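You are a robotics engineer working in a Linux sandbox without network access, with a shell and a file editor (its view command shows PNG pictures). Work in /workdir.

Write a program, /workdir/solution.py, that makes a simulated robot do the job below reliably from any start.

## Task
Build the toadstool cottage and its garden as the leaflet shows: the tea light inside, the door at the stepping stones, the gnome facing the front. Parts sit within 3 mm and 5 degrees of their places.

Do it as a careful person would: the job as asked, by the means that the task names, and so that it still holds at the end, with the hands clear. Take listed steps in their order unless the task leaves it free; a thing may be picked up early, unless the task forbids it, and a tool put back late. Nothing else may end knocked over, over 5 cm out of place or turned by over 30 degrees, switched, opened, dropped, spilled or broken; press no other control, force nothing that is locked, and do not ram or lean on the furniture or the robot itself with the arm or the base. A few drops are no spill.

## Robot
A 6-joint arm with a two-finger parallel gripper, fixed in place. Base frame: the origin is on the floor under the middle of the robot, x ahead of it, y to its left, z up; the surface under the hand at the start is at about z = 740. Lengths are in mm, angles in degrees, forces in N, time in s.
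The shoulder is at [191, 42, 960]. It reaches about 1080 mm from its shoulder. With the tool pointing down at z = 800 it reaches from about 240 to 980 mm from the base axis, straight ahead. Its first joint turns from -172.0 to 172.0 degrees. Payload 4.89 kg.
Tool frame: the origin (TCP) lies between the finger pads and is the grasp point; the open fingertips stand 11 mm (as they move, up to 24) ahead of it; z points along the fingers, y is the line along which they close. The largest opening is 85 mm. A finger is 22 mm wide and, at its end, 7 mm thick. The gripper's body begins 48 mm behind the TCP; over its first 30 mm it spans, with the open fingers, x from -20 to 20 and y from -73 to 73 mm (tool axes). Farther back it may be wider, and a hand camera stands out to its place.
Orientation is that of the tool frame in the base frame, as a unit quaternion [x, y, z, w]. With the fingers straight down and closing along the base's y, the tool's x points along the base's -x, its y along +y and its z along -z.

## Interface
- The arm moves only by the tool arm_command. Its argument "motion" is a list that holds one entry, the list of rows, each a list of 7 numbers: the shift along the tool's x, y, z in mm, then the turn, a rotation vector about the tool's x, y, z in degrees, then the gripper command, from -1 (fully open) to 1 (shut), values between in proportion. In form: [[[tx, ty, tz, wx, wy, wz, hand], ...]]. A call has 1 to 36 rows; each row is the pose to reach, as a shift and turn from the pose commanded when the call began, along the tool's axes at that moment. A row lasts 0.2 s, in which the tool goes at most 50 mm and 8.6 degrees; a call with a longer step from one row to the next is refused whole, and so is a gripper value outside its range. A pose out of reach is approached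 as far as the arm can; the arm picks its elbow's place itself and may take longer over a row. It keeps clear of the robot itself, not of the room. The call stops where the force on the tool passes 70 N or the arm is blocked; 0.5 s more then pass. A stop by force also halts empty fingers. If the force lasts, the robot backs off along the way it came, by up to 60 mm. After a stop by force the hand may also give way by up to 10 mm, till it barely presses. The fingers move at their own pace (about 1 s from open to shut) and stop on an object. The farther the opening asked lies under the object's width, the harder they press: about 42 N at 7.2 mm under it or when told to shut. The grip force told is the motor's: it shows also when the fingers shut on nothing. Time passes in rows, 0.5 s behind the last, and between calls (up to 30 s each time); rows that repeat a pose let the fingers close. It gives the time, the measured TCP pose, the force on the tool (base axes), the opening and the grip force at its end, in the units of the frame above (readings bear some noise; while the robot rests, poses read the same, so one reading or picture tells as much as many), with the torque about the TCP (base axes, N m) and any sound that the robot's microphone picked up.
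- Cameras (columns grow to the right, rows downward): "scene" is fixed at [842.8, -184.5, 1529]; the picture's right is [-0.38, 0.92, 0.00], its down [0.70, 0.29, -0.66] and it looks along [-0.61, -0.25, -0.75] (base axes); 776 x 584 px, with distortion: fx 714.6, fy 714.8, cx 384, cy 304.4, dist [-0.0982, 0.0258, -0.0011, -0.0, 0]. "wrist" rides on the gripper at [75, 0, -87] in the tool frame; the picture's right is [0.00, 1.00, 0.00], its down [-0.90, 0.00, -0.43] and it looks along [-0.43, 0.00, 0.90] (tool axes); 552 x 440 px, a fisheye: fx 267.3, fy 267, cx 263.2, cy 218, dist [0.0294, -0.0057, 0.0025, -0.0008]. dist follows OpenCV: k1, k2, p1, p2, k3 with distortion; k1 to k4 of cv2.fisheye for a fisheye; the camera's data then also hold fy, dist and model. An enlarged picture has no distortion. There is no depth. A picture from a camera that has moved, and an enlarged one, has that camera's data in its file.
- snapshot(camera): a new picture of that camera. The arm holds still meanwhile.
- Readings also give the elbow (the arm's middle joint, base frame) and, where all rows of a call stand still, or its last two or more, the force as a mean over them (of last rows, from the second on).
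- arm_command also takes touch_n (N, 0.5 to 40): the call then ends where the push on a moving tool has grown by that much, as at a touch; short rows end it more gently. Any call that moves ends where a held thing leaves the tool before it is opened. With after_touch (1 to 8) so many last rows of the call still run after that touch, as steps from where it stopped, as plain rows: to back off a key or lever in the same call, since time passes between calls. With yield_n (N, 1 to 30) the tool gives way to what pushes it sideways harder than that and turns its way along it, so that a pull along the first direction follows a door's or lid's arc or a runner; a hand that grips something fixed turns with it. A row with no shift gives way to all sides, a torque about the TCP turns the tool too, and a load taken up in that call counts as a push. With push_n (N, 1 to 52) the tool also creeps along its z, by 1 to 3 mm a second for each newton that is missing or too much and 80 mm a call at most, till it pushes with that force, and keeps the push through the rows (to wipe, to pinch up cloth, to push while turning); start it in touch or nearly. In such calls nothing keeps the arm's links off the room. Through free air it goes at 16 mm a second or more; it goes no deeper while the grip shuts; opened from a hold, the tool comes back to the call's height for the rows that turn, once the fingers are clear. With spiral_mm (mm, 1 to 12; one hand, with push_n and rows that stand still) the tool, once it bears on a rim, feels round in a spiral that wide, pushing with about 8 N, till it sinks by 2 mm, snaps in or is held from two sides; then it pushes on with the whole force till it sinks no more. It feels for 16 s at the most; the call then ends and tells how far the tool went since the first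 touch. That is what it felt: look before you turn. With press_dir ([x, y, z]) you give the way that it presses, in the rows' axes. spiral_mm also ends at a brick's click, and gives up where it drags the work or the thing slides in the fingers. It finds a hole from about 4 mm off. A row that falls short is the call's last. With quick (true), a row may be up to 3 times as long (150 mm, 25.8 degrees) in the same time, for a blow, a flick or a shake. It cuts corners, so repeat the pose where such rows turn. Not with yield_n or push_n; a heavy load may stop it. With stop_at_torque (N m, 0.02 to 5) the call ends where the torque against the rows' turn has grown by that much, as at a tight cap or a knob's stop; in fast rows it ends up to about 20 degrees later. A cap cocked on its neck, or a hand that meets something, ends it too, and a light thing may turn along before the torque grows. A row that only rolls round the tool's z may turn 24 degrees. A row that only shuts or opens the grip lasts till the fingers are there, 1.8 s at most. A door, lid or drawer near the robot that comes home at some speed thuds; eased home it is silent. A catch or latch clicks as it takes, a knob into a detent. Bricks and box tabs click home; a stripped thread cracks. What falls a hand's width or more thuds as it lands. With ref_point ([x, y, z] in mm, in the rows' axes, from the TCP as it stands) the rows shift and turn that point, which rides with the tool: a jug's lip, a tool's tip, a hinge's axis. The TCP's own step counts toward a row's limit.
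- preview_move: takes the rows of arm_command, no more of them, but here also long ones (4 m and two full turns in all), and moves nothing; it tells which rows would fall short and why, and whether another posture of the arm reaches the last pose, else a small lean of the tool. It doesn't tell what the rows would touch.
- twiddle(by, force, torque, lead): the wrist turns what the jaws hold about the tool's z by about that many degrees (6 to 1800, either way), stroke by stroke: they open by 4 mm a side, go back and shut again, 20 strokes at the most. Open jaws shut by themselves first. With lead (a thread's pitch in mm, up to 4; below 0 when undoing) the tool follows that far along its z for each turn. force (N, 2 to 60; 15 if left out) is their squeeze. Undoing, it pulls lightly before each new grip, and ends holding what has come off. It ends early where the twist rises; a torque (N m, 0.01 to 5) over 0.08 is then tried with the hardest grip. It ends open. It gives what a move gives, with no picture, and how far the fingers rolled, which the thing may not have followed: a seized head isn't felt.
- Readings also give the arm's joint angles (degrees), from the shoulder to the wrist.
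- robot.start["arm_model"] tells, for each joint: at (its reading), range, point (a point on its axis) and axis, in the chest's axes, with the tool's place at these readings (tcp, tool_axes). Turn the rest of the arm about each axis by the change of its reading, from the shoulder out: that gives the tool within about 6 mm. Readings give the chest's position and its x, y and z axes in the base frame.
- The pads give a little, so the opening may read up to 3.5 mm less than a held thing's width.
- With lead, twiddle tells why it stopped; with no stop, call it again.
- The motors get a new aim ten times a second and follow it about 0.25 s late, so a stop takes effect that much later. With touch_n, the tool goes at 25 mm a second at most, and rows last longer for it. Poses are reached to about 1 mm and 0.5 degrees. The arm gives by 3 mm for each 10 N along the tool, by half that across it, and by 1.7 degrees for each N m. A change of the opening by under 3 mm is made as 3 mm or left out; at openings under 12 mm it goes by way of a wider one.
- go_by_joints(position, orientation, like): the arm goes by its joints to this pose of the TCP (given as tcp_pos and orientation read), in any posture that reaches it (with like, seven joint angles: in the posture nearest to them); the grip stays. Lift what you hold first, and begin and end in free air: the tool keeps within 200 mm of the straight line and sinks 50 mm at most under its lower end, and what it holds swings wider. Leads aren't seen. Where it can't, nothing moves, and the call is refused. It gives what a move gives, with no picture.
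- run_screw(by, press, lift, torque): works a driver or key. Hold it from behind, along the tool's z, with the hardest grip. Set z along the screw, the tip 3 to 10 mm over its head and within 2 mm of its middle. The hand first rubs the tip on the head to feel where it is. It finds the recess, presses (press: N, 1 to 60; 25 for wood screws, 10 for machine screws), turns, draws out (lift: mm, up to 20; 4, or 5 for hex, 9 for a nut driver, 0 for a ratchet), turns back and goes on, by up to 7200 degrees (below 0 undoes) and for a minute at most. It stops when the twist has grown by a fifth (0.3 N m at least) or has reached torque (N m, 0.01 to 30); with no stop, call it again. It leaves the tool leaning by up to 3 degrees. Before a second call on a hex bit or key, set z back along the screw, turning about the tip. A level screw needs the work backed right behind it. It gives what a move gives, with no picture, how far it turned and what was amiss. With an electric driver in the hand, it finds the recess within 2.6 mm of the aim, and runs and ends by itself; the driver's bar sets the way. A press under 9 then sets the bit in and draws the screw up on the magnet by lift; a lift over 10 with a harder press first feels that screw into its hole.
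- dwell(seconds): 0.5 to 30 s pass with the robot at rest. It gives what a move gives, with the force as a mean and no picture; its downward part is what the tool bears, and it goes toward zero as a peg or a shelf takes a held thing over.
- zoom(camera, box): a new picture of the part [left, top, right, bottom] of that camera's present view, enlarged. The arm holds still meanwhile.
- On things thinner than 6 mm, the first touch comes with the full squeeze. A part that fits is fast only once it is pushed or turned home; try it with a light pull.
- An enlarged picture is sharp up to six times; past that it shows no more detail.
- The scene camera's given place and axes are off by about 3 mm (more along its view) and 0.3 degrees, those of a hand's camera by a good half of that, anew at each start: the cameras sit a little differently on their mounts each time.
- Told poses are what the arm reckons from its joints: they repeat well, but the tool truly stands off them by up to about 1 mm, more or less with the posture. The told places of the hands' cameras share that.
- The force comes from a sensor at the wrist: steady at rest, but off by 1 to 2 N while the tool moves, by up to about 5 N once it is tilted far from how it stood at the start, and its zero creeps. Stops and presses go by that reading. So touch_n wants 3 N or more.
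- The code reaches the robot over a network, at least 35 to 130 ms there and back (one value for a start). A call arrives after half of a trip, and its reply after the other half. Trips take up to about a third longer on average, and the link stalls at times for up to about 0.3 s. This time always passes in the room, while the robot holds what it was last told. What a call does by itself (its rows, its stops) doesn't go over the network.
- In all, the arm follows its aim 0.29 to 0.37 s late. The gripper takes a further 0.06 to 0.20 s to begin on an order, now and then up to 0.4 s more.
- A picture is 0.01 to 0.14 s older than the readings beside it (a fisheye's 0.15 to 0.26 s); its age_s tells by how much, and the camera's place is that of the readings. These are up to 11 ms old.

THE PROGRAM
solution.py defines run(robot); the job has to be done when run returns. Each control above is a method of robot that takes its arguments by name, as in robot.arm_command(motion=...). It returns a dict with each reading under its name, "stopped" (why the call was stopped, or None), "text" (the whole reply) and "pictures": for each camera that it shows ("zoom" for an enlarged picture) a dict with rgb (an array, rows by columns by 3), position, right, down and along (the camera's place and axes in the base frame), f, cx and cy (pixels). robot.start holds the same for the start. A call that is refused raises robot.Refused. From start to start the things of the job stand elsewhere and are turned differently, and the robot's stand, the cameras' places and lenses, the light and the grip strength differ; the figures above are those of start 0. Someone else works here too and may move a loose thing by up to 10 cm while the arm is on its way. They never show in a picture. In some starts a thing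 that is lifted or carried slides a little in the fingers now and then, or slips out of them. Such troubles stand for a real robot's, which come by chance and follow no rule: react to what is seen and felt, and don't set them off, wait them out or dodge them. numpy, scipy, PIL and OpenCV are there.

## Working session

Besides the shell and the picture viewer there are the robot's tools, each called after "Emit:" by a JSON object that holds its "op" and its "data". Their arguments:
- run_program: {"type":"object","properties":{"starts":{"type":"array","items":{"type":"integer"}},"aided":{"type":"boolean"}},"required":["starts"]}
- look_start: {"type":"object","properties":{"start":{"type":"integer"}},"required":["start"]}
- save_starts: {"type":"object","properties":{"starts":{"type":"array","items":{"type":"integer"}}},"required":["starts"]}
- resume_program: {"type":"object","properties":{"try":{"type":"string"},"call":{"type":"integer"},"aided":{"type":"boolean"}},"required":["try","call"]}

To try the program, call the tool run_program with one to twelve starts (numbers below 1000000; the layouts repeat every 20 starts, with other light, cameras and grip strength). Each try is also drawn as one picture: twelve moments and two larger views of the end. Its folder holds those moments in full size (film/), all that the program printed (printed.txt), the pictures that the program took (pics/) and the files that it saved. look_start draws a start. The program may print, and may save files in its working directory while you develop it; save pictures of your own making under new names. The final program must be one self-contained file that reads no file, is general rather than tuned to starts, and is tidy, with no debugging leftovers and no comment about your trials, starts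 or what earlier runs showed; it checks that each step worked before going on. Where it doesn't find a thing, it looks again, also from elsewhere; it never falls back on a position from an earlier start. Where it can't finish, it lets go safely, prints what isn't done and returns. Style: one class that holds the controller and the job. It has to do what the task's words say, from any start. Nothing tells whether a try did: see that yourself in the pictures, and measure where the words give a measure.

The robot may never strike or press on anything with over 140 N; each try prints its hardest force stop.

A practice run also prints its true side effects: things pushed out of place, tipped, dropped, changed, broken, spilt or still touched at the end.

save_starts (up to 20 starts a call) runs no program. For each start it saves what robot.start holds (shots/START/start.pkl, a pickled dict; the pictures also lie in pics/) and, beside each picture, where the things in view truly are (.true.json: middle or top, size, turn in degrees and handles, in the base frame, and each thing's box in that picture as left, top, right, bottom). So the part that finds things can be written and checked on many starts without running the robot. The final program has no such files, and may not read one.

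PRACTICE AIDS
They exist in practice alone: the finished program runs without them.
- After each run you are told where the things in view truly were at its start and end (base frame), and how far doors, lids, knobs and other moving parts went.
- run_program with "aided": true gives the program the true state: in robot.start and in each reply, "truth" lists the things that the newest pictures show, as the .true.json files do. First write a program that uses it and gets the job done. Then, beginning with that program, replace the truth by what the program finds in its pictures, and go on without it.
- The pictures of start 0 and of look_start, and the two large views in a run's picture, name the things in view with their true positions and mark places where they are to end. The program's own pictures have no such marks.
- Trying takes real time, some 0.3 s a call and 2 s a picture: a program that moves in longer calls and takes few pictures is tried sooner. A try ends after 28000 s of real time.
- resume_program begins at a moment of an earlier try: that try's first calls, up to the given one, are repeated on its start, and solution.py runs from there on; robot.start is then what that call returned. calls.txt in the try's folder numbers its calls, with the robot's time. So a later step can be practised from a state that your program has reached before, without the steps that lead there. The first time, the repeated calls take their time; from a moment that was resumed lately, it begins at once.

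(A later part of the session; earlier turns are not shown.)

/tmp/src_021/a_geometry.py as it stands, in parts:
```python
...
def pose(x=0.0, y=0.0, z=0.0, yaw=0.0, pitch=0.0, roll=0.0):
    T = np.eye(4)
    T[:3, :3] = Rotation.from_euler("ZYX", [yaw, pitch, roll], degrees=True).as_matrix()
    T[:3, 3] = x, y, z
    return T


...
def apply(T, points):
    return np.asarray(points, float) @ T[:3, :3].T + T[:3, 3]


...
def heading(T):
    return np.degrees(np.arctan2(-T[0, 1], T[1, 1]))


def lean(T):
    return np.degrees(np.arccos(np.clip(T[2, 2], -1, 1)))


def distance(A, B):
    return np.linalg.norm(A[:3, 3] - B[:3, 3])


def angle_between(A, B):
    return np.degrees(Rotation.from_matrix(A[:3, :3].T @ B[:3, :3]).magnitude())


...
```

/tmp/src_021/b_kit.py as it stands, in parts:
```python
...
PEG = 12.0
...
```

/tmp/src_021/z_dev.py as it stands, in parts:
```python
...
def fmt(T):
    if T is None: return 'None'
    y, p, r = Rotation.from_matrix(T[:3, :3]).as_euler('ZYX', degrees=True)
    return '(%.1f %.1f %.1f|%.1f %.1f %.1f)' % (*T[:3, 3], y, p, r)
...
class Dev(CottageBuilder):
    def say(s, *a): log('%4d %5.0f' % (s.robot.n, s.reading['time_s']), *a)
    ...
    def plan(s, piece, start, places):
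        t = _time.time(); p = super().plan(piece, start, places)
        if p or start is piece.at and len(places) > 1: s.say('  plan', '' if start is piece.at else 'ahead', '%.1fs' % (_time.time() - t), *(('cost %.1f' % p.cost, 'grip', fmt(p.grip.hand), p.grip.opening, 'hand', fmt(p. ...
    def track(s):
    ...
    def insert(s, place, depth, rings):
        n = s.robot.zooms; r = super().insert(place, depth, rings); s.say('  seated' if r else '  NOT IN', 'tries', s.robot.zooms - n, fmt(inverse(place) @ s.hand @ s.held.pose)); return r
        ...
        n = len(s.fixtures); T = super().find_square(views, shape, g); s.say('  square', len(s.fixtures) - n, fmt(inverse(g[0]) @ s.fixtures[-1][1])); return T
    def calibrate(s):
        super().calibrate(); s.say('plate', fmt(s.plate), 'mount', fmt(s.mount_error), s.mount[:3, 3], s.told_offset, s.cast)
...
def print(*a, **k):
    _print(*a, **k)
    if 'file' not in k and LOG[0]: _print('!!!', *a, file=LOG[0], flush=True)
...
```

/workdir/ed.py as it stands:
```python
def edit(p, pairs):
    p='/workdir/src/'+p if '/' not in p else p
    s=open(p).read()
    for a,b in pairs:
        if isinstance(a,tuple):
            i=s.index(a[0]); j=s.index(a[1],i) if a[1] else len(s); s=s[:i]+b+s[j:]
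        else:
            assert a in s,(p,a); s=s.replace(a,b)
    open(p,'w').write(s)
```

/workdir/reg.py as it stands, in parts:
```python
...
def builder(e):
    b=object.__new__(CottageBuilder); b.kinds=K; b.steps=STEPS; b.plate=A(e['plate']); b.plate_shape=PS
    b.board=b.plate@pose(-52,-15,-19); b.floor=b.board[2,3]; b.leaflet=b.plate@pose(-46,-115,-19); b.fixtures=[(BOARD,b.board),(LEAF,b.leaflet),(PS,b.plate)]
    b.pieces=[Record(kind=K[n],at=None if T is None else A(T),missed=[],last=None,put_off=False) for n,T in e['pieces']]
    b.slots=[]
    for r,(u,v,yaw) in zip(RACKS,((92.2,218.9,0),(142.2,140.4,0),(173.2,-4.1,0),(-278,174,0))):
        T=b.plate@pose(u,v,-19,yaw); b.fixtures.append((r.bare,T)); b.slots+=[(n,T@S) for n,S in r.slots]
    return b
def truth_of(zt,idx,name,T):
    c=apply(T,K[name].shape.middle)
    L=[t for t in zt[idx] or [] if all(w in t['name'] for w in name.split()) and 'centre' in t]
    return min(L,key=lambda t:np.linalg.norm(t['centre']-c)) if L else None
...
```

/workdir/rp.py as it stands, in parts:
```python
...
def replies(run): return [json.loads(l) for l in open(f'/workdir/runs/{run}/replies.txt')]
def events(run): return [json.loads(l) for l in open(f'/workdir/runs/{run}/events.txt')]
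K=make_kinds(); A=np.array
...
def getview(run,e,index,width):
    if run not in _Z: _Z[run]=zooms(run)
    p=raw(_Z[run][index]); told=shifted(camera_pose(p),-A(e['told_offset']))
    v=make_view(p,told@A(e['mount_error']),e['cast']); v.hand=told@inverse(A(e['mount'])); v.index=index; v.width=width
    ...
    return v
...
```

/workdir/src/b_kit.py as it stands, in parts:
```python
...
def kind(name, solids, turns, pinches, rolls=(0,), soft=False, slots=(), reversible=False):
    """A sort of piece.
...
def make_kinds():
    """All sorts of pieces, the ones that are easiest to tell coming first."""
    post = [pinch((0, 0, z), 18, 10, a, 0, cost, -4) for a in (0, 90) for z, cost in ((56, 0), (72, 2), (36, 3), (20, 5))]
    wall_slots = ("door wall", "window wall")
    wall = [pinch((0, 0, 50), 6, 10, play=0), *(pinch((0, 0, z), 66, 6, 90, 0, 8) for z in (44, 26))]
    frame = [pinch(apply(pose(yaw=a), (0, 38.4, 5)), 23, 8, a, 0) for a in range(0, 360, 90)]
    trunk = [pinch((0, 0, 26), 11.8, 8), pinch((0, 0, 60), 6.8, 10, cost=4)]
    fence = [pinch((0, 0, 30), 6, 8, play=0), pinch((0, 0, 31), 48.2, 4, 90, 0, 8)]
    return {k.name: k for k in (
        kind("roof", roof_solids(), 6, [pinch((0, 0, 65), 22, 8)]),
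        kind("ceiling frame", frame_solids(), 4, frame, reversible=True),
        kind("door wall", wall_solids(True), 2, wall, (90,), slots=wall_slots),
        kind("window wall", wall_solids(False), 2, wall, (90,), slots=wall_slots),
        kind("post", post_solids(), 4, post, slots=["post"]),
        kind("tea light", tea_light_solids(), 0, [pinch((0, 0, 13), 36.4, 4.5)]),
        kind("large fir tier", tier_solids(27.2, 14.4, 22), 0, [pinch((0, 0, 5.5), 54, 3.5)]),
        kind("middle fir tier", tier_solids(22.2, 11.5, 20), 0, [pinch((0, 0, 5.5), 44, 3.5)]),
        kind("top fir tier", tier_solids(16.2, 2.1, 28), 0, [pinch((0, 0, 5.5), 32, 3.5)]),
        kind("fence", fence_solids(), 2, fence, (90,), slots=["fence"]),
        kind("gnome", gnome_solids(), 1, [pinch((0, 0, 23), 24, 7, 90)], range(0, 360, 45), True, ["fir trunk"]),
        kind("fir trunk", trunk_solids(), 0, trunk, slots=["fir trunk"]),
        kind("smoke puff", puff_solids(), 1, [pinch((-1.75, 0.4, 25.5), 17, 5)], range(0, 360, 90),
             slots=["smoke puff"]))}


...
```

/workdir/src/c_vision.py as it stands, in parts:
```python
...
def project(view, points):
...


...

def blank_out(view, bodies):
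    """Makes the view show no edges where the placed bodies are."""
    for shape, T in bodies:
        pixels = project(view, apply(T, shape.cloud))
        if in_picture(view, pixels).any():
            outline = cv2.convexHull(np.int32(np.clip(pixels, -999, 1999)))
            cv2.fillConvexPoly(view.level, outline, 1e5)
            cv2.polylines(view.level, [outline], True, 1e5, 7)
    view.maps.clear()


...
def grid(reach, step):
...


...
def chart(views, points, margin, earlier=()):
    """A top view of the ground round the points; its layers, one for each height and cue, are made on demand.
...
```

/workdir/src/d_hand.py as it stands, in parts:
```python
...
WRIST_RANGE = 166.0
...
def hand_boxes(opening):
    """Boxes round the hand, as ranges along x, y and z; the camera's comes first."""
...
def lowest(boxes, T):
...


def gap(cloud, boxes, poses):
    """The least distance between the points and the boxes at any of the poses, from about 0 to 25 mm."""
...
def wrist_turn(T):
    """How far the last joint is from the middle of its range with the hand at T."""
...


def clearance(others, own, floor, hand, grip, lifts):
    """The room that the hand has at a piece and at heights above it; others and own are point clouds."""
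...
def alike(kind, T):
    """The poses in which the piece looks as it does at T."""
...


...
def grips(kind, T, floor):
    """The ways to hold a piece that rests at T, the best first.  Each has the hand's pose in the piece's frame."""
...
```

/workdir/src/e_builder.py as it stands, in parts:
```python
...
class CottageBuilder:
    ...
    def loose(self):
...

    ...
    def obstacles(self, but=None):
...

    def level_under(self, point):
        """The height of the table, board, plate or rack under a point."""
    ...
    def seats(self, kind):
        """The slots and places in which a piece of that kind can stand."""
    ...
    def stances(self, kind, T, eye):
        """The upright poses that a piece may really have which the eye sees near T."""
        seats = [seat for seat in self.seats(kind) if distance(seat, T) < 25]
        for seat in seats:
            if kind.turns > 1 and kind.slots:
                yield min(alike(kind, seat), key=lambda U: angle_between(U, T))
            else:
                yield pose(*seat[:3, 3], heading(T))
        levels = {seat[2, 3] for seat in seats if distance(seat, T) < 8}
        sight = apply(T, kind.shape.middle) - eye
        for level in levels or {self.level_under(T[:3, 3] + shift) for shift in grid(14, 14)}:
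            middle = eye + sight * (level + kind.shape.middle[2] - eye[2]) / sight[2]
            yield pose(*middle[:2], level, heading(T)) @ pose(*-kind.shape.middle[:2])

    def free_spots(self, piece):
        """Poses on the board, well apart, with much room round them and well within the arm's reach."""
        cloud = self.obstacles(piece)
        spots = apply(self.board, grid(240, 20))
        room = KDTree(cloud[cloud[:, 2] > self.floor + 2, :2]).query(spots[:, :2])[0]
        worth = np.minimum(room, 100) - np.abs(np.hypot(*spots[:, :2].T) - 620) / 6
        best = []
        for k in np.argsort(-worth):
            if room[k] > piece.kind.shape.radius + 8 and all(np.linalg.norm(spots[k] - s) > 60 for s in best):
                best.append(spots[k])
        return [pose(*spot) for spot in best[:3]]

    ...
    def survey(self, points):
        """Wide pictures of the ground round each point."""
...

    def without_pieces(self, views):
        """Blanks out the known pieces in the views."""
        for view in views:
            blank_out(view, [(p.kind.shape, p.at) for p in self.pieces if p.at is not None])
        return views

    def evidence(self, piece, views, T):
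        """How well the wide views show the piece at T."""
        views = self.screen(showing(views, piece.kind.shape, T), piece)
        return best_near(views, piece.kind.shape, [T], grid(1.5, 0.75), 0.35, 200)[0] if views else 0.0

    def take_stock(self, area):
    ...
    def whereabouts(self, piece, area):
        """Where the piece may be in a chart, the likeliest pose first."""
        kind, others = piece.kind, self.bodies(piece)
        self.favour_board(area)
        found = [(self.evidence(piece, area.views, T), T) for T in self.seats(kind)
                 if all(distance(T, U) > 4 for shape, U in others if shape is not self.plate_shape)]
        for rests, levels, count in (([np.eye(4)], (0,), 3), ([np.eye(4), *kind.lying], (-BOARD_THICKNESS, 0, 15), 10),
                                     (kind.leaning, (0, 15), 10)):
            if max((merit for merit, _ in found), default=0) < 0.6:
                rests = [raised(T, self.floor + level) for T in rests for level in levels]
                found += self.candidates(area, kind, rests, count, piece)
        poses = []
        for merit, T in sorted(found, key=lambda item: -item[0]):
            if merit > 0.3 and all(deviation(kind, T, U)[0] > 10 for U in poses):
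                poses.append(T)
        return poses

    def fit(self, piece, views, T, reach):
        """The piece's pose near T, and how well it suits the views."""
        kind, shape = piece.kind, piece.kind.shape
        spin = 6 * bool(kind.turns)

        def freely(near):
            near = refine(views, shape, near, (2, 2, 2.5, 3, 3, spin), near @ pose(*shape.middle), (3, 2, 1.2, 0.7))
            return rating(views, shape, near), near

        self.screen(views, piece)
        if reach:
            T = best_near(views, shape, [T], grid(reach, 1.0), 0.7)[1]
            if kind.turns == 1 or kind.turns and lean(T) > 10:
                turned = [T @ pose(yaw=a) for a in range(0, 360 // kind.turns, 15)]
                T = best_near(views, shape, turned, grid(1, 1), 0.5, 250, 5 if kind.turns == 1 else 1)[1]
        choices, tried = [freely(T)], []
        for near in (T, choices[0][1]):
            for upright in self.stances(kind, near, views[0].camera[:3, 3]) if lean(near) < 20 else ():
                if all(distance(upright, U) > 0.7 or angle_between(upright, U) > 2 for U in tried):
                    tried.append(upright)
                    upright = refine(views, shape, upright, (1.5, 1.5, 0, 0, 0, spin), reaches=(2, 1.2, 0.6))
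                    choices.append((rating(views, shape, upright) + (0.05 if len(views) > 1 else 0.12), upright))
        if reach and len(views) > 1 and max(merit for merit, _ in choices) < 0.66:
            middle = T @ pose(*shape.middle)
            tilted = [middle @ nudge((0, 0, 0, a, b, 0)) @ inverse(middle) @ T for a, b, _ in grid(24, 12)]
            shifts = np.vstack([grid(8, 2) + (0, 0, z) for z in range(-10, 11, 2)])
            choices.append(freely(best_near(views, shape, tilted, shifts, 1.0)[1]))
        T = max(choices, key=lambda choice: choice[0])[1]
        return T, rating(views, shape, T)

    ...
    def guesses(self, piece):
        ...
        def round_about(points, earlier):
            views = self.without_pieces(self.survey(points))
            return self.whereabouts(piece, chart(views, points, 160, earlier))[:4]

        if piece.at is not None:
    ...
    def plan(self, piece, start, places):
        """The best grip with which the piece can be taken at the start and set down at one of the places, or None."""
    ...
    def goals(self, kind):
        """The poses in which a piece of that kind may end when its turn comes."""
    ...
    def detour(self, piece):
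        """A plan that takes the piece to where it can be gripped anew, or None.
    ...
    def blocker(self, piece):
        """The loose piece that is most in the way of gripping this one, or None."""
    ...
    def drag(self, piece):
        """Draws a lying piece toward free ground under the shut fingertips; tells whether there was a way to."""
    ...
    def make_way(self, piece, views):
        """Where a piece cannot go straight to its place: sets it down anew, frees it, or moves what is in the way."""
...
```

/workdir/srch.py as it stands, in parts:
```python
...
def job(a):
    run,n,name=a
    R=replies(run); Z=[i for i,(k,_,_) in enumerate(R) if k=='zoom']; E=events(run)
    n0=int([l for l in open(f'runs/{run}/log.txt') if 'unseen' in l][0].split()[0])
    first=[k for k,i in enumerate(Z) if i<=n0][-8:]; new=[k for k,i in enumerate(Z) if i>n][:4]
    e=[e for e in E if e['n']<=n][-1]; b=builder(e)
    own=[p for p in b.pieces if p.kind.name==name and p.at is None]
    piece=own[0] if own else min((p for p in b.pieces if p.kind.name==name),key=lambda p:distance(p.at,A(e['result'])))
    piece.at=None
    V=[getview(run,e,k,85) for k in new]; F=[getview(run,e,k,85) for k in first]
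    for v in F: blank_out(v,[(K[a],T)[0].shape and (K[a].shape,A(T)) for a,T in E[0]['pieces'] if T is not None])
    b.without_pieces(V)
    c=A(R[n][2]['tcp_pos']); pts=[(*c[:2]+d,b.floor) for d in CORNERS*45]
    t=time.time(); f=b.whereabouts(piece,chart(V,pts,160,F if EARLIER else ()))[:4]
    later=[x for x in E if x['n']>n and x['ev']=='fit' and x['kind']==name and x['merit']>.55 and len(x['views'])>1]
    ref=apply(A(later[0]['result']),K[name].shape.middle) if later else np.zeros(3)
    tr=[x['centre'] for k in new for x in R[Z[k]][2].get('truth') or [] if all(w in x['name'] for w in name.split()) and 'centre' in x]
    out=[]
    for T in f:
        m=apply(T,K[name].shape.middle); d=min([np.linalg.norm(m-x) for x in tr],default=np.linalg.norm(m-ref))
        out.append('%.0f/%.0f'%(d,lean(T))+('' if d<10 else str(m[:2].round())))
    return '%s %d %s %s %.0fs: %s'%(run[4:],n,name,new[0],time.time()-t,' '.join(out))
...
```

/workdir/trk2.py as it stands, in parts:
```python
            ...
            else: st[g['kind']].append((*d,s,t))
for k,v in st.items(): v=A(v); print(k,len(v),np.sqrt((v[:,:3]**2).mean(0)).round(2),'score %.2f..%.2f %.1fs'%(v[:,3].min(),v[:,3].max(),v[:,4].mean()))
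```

View /workdir/pics/a.png

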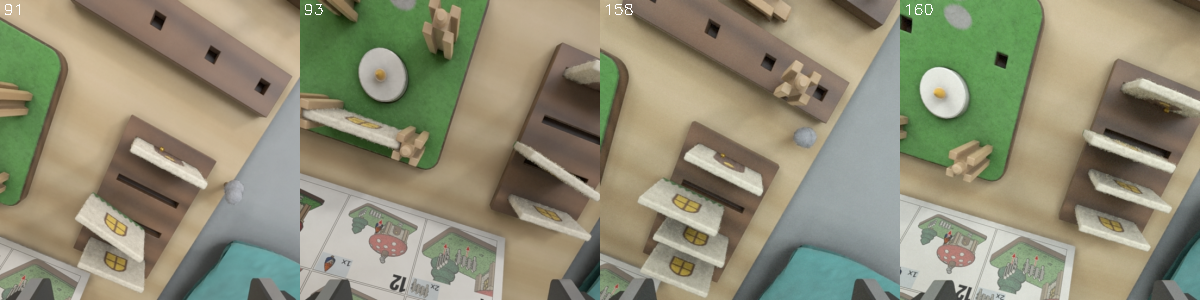

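```bash
cd /workdir; cat > /tmp/e6.py <<'E'
from ed import edit
edit('c_vision.py',[
('''def blank_out(view, bodies):
    """Makes the view show no edges where the placed bodies are."""
    for shape, T in bodies:
        pixels = project(view, apply(T, shape.cloud))
''','''def blank_out(view, clouds):
    """Makes the view show no edges where these clouds of points are."""
    for cloud in clouds:
        pixels = project(view, cloud)
''')])
edit('e_builder.py',[
(('''    def without_pieces''','''    def evidence'''),'''    def without_pieces(self, views):
        """Blanks out the known pieces and the mouths of the slots in the views."""
        clouds = [apply(p.at, p.kind.shape.cloud) for p in self.pieces if p.at is not None]
        for name, T in self.slots:
            cloud = self.kinds[name].shape.cloud
            clouds += [apply(T, cloud[cloud[:, 2] < PEG])] * bool(self.kinds[name].slots)
        for view in views:
            blank_out(view, clouds)
        return views

'''),
(('''        seats = [seat for seat in self.seats(kind) if''','''    def free_spots'''),'''        for seat in self.seats(kind):
            if distance(seat, T) < 25 and kind.turns > 1 and kind.slots:
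                yield min(alike(kind, seat), key=lambda U: angle_between(U, T))
            elif distance(seat, T) < 25:
                yield pose(*seat[:3, 3], heading(T))
        sight = apply(T, kind.shape.middle) - eye
        for level in {self.level_under(T[:3, 3] + shift) for shift in grid(14, 14)}:
            if abs(level - T[2, 3]) < 25:
                middle = eye + sight * (level + kind.shape.middle[2] - eye[2]) / sight[2]
                yield pose(*middle[:2], level, heading(T)) @ pose(*-kind.shape.middle[:2])

'''),
('''                if all(distance(upright, U) > 0.7 or angle_between(upright, U) > 2 for U in tried):''',
 '''                if all(distance(upright, U) > 1 or angle_between(upright, U) > 2 for U in tried):'''),
])
edit('/workdir/srch.py',[(('''    for v in F: blank_out''','''    b.without_pieces(V)'''),'''    builder(E[0]).without_pieces(F)
''')])
E
python /tmp/e6.py;  export OMP_NUM_THREADS=1 OPENBLAS_NUM_THREADS=1; python srch.py "trunk|fence" 021_start4 021_start9 021_start19 | cut -c1-130; time python reg.py . 020_start1 2>&1 | tail -50 | cut -c1-150
```

```text
start4 5160 fence 616 9s: 0/0 193/0[ 533. -380.] 160/0[ 211. -376.] 152/0[ 487. -379.]
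start4 5275 fence 632 2s: 329/0[ 295. -563.]
start9 1334 fir trunk 193 4s: 99/90[ 565. -538.] 184/90[ 541. -622.] 1/0 176/0[ 414. -458.]
start9 1803 fence 258 9s: 366/0[ 430. -447.] 489/170[ 258. -388.] 482/170[ 272. -388.] 472/170[ 293. -388.]
start19 11496 fir trunk 135 9s: 1/71 201/91[ 492. -615.] 70/91[ 463. -486.] 83/90[ 417. -486.]
start19 19585 fence 239 2s: 149/0[ 250. -465.] 278/0[ 108. -343.] 85/0[ 316. -342.]
('fir trunk', np.True_, 1) 1 merit min 0.56 med 0.56 d [-0.   0.3  0.7] [0. 0. 0.]
('fir trunk', np.True_, 2) 1 merit min 0.58 med 0.58 d [0.1 0.  0.7] [0. 0. 0.]
('gnome', np.False_, 1) 1 merit min 0.70 med 0.70 d [0. 0. 0.] [0. 0. 0.]
('gnome', np.False_, 2) 1 merit min 0.68 med 0.68 d [0. 0. 0.] [0. 0. 0.]
('gnome', np.False_, 3) 1 merit min 0.67 med 0.67 d [0. 0. 0.] [0. 0. 0.]
('gnome', np.False_, 4) 1 merit min 0.66 med 0.66 d [0. 0. 0.] [0. 0. 0.]
('gnome', np.True_, 1) 1 merit min 0.70 med 0.70 d [0. 0. 0.] [0. 0. 0.]
('gnome', np.True_, 2) 1 merit min 0.63 med 0.63 d [0. 0. 0.] [0. 0. 0.]
('large fir tier', np.False_, 1) 1 merit min 0.76 med 0.76 d [-0.7  0.3  1.2] [0. 0. 0.]
('large fir tier', np.False_, 2) 1 merit min 0.79 med 0.79 d [-0.8  0.5  1.2] [0. 0. 0.]
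('large fir tier', np.False_, 3) 1 merit min 0.80 med 0.80 d [-0.8  0.4  1.2] [0. 0. 0.]
('large fir tier', np.True_, 1) 1 merit min 0.74 med 0.74 d [0.  0.4 1.2] [0. 0. 0.]
('large fir tier', np.True_, 2) 1 merit min 0.76 med 0.76 d [0.1 0.2 1.2] [0. 0. 0.]
('middle fir tier', np.False_, 1) 1 merit min 0.77 med 0.77 d [-0.6  1.1  1.3] [0. 0. 0.]
('middle fir tier', np.False_, 2) 1 merit min 0.74 med 0.74 d [-0.4  0.6  1.3] [0. 0. 0.]
('middle fir tier', np.False_, 3) 1 merit min 0.75 med 0.75 d [-0.1  0.4  1.3] [0. 0. 0.]
('middle fir tier', np.True_, 1) 1 merit min 0.71 med 0.71 d [-0.6  0.6  1.3] [0. 0. 0.]
('middle fir tier', np.True_, 2) 1 merit min 0.68 med 0.68 d [-0.3  0.   1.3] [0. 0. 0.]
('post', np.False_, 1) 4 merit min 0.73 med 0.76 d [-0.6  0.4  1.7] [0.1 0.3 0. ]
('post', np.False_, 2) 4 merit min 0.70 med 0.75 d [-0.5  0.3  1.7] [0.1 0.3 0. ]
('post', np.False_, 3) 4 merit min 0.73 med 0.75 d [-0.5  0.2  1.7] [0.  0.3 0. ]
('post', np.True_, 1) 4 merit min 0.72 med 0.75 d [-0.   0.1  0.7] [0.3 0.1 0. ]
('post', np.True_, 2) 4 merit min 0.71 med 0.74 d [0.  0.4 0.7] [0.3 0.1 0. ]
('roof', np.False_, 1) 1 merit min 0.78 med 0.78 d [0.  0.2 1.1] [0. 0. 0.]
('roof', np.False_, 2) 1 merit min 0.79 med 0.79 d [0.1 0.2 1.1] [0. 0. 0.]
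('roof', np.False_, 3) 1 merit min 0.81 med 0.81 d [0.1 0.1 1.1] [0. 0. 0.]
('roof', np.True_, 1) 1 merit min 0.82 med 0.82 d [0.4 0.5 1.6] [0. 0. 0.]
('roof', np.True_, 2) 1 merit min 0.79 med 0.79 d [0.1 0.4 1.6] [0. 0. 0.]
('smoke puff', np.False_, 1) 1 merit min 0.64 med 0.64 d [-0.   0.6  0.2] [0. 0. 0.]
('smoke puff', np.False_, 2) 1 merit min 0.64 med 0.64 d [0.  0.3 0.2] [0. 0. 0.]
('smoke puff', np.False_, 3) 1 merit min 0.64 med 0.64 d [0.2 0.3 0.2] [0. 0. 0.]
('smoke puff', np.False_, 4) 1 merit min 0.63 med 0.63 d [0.2 0.4 0.2] [0. 0. 0.]
('smoke puff', np.True_, 1) 1 merit min 0.60 med 0.60 d [0.8 1.  0.7] [0. 0. 0.]
('smoke puff', np.True_, 2) 1 merit min 0.62 med 0.62 d [0.7 1.2 0.7] [0. 0. 0.]
('smoke puff', np.True_, 3) 1 merit min 0.60 med 0.60 d [0.7 1.  0.7] [0. 0. 0.]
('tea light', np.False_, 1) 1 merit min 0.91 med 0.91 d [-0.3  0.1  1.5] [0. 0. 0.]
('tea light', np.False_, 2) 1 merit min 0.85 med 0.85 d [-0.5  0.2  1.5] [0. 0. 0.]
('tea light', np.False_, 3) 1 merit min 0.86 med 0.86 d [-0.5  0.1  1.5] [0. 0. 0.]
('tea light', np.True_, 1) 1 merit min 0.92 med 0.92 d [0.3 0.1 1. ] [0. 0. 0.]
('tea light', np.True_, 2) 1 merit min 0.90 med 0.90 d [0.3 0.1 1. ] [0. 0. 0.]
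('top fir tier', np.False_, 1) 1 merit min 0.65 med 0.65 d [-0.7  0.4  1.3] [0. 0. 0.]
('top fir tier', np.False_, 2) 1 merit min 0.61 med 0.61 d [-0.6  0.1  1.3] [0. 0. 0.]
('top fir tier', np.False_, 3) 1 merit min 0.67 med 0.67 d [-0.4  0.3  1.3] [0. 0. 0.]
('top fir tier', np.True_, 1) 1 merit min 0.68 med 0.68 d [-0.5  0.7  1.3] [0. 0. 0.]
('top fir tier', np.True_, 2) 1 merit min 0.63 med 0.63 d [-0.6  0.2  1.3] [0. 0. 0.]
('window wall', np.False_, 1) 3 merit min 0.71 med 0.80 d [-0.   0.   1.2] [0.5 0.1 0. ]
('window wall', np.False_, 2) 3 merit min 0.71 med 0.75 d [0.2 0.  1.2] [0.4 0.2 0. ]
('window wall', np.False_, 3) 3 merit min 0.75 med 0.77 d [0.1 0.2 1.2] [0.1 0.1 0. ]
('window wall', np.True_, 1) 3 merit min 0.78 med 0.79 d [ 0.2 -0.   1.2] [0.7 0.1 0. ]
('window wall', np.True_, 2) 3 merit min 0.64 med 0.67 d [0.2 0.3 1.2] [0.3 0.1 0. ]
real	0m43.392s
user	0m42.769s
sys	0m0.532s
```

```bash
cd /workdir; cat > /tmp/e7.py <<'E'
from ed import edit
edit('e_builder.py',[
('''            views = self.without_pieces(self.survey(points))
            return self.whereabouts(piece, chart(views, points, 160, earlier))[:4]
''','''            return self.whereabouts(piece, chart(self.survey(points), points, 160, earlier))[:4]
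'''),
('''            blank_out(view, clouds)
        return views
''','''            blank_out(view, clouds)
'''),
('without_pieces','blank_known'),
('''        for rests, levels, count in (([np.eye(4)]''','''        if area.earlier:
            self.blank_known(area.views)
        for rests, levels, count in (([np.eye(4)]'''),
])
edit('/workdir/srch.py',[('''    b.without_pieces(V)
''',''),('without_pieces','blank_known')])
E
python /tmp/e7.py
cat > t20.py <<'E'
from reg import *
import time
for run,idx in (('021_start4',[91,92,93]),('021_start0',[23,24,25]),('021_start9',[168,169,170]),('021_start12',[39,40,41]),('021_start9',[119,120,121])):
    zt=[r.get('truth') for n,k,r in replies(run) if n=='zoom']
    E=[e for e in events(run) if e['ev']=='fit' and e['views'][0][0]==idx[0]]
    e=E[0]; b=builder(e); name=e['kind']; T=A(e['start'])
    if name=='ceiling frame': T=T@pose(z=10,roll=180)
    piece=min([p for p in b.pieces if p.kind.name==name],key=lambda p:0 if p.at is None else distance(p.at,T)); piece.at=None
    vs=[]
    for i in idx:
        vs.append(getview(run,e,i,85)); t0=time.time(); T,m=b.fit(piece,vs,T,8 if len(vs)==1 else 3); t=truth_of(zt,i,name,T)
        print(run,name,i,fmt(T),'%.2f %.1fs'%(m,time.time()-t0),(t['centre']-apply(T,K[name].shape.middle)).round(1),t['tilt'],'%.0f'%lean(T))
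E
python t20.py
```

```text
021_start4 window wall 91 (471.5 -666.9 746.3|179.8 0.0 0.0) 0.58 0.2s [ 4.5 -2.1  8.7] 18 0
021_start4 window wall 92 (487.8 -668.5 757.0|-179.5 20.5 -0.1) 0.73 1.5s [-0.6 -0.3  0. ] 18 20
021_start4 window wall 93 (487.0 -668.5 756.0|-179.5 18.3 -0.2) 0.76 0.6s [-0.9 -0.3  0.6] 18 18
021_start0 post 23 (389.4 -424.7 749.8|0.4 0.0 0.0) 0.73 0.3s [-0.4 -0.3  0.7] 0 0
021_start0 post 24 (389.2 -424.4 749.8|0.6 0.0 0.0) 0.74 0.3s [-0.2 -0.6  0.7] 0 0
021_start0 post 25 (389.2 -424.4 749.8|0.6 0.0 0.0) 0.71 0.4s [-0.2 -0.6  0.7] 0 0
021_start9 ceiling frame 168 (137.2 -547.5 747.6|91.2 0.0 0.0) 0.75 0.2s [-0.2  2.5  5.5] 5 0
021_start9 ceiling frame 169 (136.0 -544.8 753.9|90.9 -3.8 3.8) 0.83 0.6s [ 0.7  0.1 -0.8] 5 5
021_start9 ceiling frame 170 (135.8 -544.8 753.9|90.9 -3.8 3.7) 0.84 0.6s [ 0.8  0.1 -0.8] 5 5
021_start12 post 39 (544.9 -487.5 753.3|177.0 88.0 6.6) 0.68 0.2s [-1.   0.3  1.2] 90 88
021_start12 post 40 (545.2 -486.6 755.9|-111.7 89.1 77.2) 0.63 1.2s [-1.2 -0.1 -0. ] 90 90
021_start12 post 41 (545.2 -486.4 756.7|-87.5 89.5 101.4) 0.56 1.7s [-1.2 -0.3 -0.6] 90 90
021_start9 window wall 119 (480.6 -726.3 749.1|-58.8 3.7 63.9) 0.74 0.2s [0.6 1.  1.8] 65 64
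021_start9 window wall 120 (480.1 -726.0 750.2|-58.9 3.9 63.0) 0.73 0.4s [0.8 0.6 0.3] 65 63
021_start9 window wall 121 (479.8 -725.8 750.5|-58.8 3.9 62.6) 0.72 0.5s [ 0.9  0.3 -0.3] 65 63
```

```bash
cd /workdir; cat > t21.py <<'E'
from reg import *
import time
def stub(b):
    b.hand=pose(300,-500,1000,-70); b.in_reach=lambda *p: max(abs(wrist_turn(T)) for T in p[1:])<WRIST_RANGE
    b.route=lambda *a: [1]; b.held=None
    b.travel=lambda T: print('     drag from',fmt(T)); b.feel_down=lambda *a: 0; b.move=lambda *a: 0
    b.follow=lambda path,**k: print('     by',(path[-1]-path[0])[:3,3])
    for s in b.steps:
        s.piece=None
    for s in b.steps:
        for p in b.pieces:
            if p.kind.name==s.name and p.at is not None and distance(p.at,b.plate@s.place)<4: s.piece=p
    return b
def show(tag,p,t0): print('  ',tag,'%.0fs'%(time.time()-t0),p and ('cost %.1f'%p.cost,fmt(p.grip.hand),p.grip.opening,fmt(p.place)))
def case(run,i,T=None):
    e=[e for e in events(run) if e['ev']=='fit' and e['views'][-1][0]==i][0]; b=stub(builder(e)); name=e['kind']
    T=A(e['result']) if T is None else T
    piece=min([p for p in b.loose() if p.kind.name==name],key=lambda p:30 if p.at is None else distance(p.at,T)); piece.at=T
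    print(run,name,fmt(T))
    t0=time.time(); p=b.plan(piece,T,b.goals(piece.kind)); show('direct',p,t0)
    if p: return b,piece
    t0=time.time(); p=b.detour(piece); show('detour',p,t0)
    if p: return b,piece
    t0=time.time(); print('   drag',b.drag(piece),'%.0fs'%(time.time()-t0)); piece.at=T
    t0=time.time(); o=b.blocker(piece); print('   blocker',o and o.kind.name,'%.0fs'%(time.time()-t0))
    if o: t0=time.time(); show('its detour',b.detour(o),t0)
    return b,piece
if __name__=='__main__':
    case('021_start12',41); case('021_start13',98); case('021_start19',258); case('021_start9',170,pose(135.8,-544.8,753.9,90.9,-3.8,3.7)); case('021_start4',276)
    case('021_start4',93,pose(487.0,-668.5,756.0,-179.5,18.3,-0.2))
E
python t21.py
```

```text
021_start12 post (545.2 -486.4 756.6|-88.7 89.5 100.1)
   direct 1s None
   detour 10s ('cost 22.5', '(-27.7 0.0 20.0|180.0 90.0 0.0)', 25, '(155.8 -520.5 756.0|0.0 90.0 0.0)')
021_start13 post (490.4 -489.1 755.8|-98.2 89.1 83.9)
   direct 1s None
   detour 5s None
   drag False 0s
   blocker fence 1s
   its detour 1s ('cost 23.7', '(0.0 25.1 45.5|90.0 60.0 -0.0)', 62.2, '(128.8 -440.6 750.0|90.0 0.0 90.0)')
021_start19 fence (381.1 -396.1 749.3|0.1 0.0 0.0)
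   direct 2s ('cost 13.0', '(12.5 -0.0 51.7|180.0 -30.0 0.0)', 13, '(169.3 -576.4 753.3|90.2 0.0 0.0)')
021_start9 ceiling frame (135.8 -544.8 753.9|90.9 -3.8 3.7)
   direct 1s ('cost 3.0', '(38.4 -0.0 20.7|90.0 0.0 0.0)', 37, '(371.3 -664.7 833.6|90.3 0.0 0.0)')
021_start4 window wall (243.1 -433.3 766.4|179.0 1.0 113.7)
   direct 0s None
   detour 3s ('cost 14.4', '(0.0 21.3 49.7|90.0 75.0 -0.0)', 80, '(240.9 -471.8 749.6|180.0 0.0 90.0)')
021_start4 window wall (487.0 -668.5 756.0|-179.5 18.3 -0.2)
   direct 1s ('cost 1.2', '(0.0 0.0 64.0|180.0 0.0 0.0)', 20, '(371.2 -702.9 765.3|-179.9 0.0 0.0)')
```

```bash
cd /workdir; cat > t22.py <<'E'
from t21 import *
e=[e for e in events('021_start13') if e['ev']=='fit' and e['views'][-1][0]==98][0]; b=stub(builder(e)); T=A(e['result'])
piece=min([p for p in b.loose() if p.kind.name=='post'],key=lambda p:30 if p.at is None else distance(p.at,T)); piece.at=T; k=piece.kind
print(fmt(b.plate),[fmt(t) for s,t in b.fixtures[3:5]],apply(T,[(0,0,0),(0,0,87)]))
others=b.obstacles(piece); fl=b.level_under(apply(T,k.shape.middle)); print(fl)
for g in grips(k,T,fl):
    h=T@g.hand
    if lean(h)<8 and abs(wrist_turn(h))<100 and g.opening<26:
        c=clearance(others,apply(T,k.shape.cloud),fl,h,g,(0,20,45))
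        sw=np.vstack([hand_boxes(g.opening),hand_boxes(g.width)[4:]])
        who=[(p.kind.name) for p in b.pieces if p.at is not None and p is not piece and gap(apply(p.at,p.kind.shape.cloud),sw,[h])<1.5]+[i for i,(s,t) in enumerate(b.fixtures) if i and gap(apply(t,s.cloud),sw,[h])<1.5]
        print(g.at,g.opening,'tip %.1f'%(lowest(sw,h)-fl),'%.1f own %.1f'%(c,gap(apply(T,k.shape.cloud),hand_boxes(g.opening),[h])),who)
E
python t22.py
```

```text
(322.1 -665.4 766.0|0.1 0.0 0.0) ['(414.0 -446.4 747.0|0.1 0.0 0.0)', '(464.1 -524.8 747.0|0.1 0.0 0.0)'] [[ 490.42 -489.09  755.84]
 [ 403.48 -485.83  755.98]]
747.0
(0, 0, 56) 25 tip 1.2 0.0 own 3.6 ['gnome', 3, 4]
(0, 0, 56) 25 tip 4.2 0.0 own 3.6 ['gnome', 3, 4]
(0, 0, 72) 25 tip 1.2 0.0 own 3.6 [3, 4]
(0, 0, 56) 22 tip 1.2 0.0 own 2.1 ['gnome', 3, 4]
(0, 0, 56) 25 tip 7.2 0.0 own 3.6 ['gnome', 3, 4]
(0, 0, 36) 25 tip 1.2 0.0 own 3.6 ['gnome', 3, 4]
(0, 0, 72) 25 tip 4.2 0.0 own 3.6 [3, 4]
(0, 0, 56) 22 tip 4.2 0.0 own 2.1 ['gnome', 3, 4]
(0, 0, 56) 25 tip 10.2 0.6 own 3.6 ['gnome', 3, 4]
(0, 0, 36) 25 tip 4.2 0.0 own 3.6 ['gnome', 3, 4]
(0, 0, 72) 22 tip 1.2 0.0 own 2.1 [3, 4]
(0, 0, 72) 25 tip 7.2 0.0 own 3.6 [3, 4]
(0, 0, 20) 25 tip 1.2 0.0 own 3.6 ['gnome', 3, 4]
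(0, 0, 56) 22 tip 7.2 0.4 own 2.1 ['gnome', 3, 4]
(0, 0, 36) 22 tip 1.2 0.0 own 2.1 ['gnome', 3, 4]
(0, 0, 36) 25 tip 7.2 0.0 own 3.6 ['gnome', 3, 4]
(0, 0, 72) 22 tip 4.2 0.0 own 2.1 [3, 4]
(0, 0, 72) 25 tip 10.2 0.9 own 3.6 [3, 4]
(0, 0, 20) 25 tip 4.2 0.0 own 3.6 ['gnome', 3, 4]
(0, 0, 56) 22 tip 10.2 0.7 own 2.1 ['gnome', 3]
(0, 0, 36) 22 tip 4.2 0.0 own 2.1 ['gnome', 3, 4]
(0, 0, 36) 25 tip 10.2 0.0 own 3.6 ['gnome', 3, 4]
(0, 0, 72) 22 tip 7.2 0.0 own 2.1 [3, 4]
(0, 0, 20) 22 tip 1.2 0.0 own 2.1 ['gnome', 3, 4]
(0, 0, 20) 25 tip 7.2 0.0 own 3.6 [3, 4]
(0, 0, 36) 22 tip 7.2 0.0 own 2.1 ['gnome', 3, 4]
(0, 0, 72) 22 tip 10.2 1.3 own 2.1 [3]
(0, 0, 20) 22 tip 4.2 0.0 own 2.1 [3, 4]
(0, 0, 20) 25 tip 10.2 0.0 own 3.6 [3, 4]
(0, 0, 36) 22 tip 10.2 0.0 own 2.1 ['gnome', 3, 4]
(0, 0, 20) 22 tip 7.2 0.2 own 2.1 [3, 4]
(0, 0, 20) 22 tip 10.2 0.5 own 2.1 [3, 4]
```

```bash
cd /workdir; sed -i 's/a, 0, cost, -4) for a/a, 0, cost, -5) for a/' src/b_kit.py; python - <<'E'
import sys; sys.path.insert(0,'/workdir')
from ed import edit
edit('z_dev.py',[('''    def calibrate(s):''','''    def make_way(s, piece, views):
        s.say('  MAKE WAY', piece.kind.name, fmt(piece.at)); super().make_way(piece, views)
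    def drag(s, piece):
        old = piece.at; r = super().drag(piece); s.say('  DRAG', r, (piece.at - old)[:2, 3]); return r
    def blocker(s, piece):
        r = super().blocker(piece); s.say('  BLOCKER', r and r.kind.name); return r
    def take_stock(s, area):
        old = [p.at for p in s.pieces]; super().take_stock(area)
        s.say('  stock', [(p.kind.name, fmt(p.at)) for p, T in zip(s.pieces, old) if T is not None and p.at is not T])
    def calibrate(s):'''),
("start is piece.at and len(places) > 1","start is piece.at and len(places) > 1")])
E
./build.sh; python -m pyflakes solution.py 2>/dev/null | head
```

```text
1960 solution.py
```

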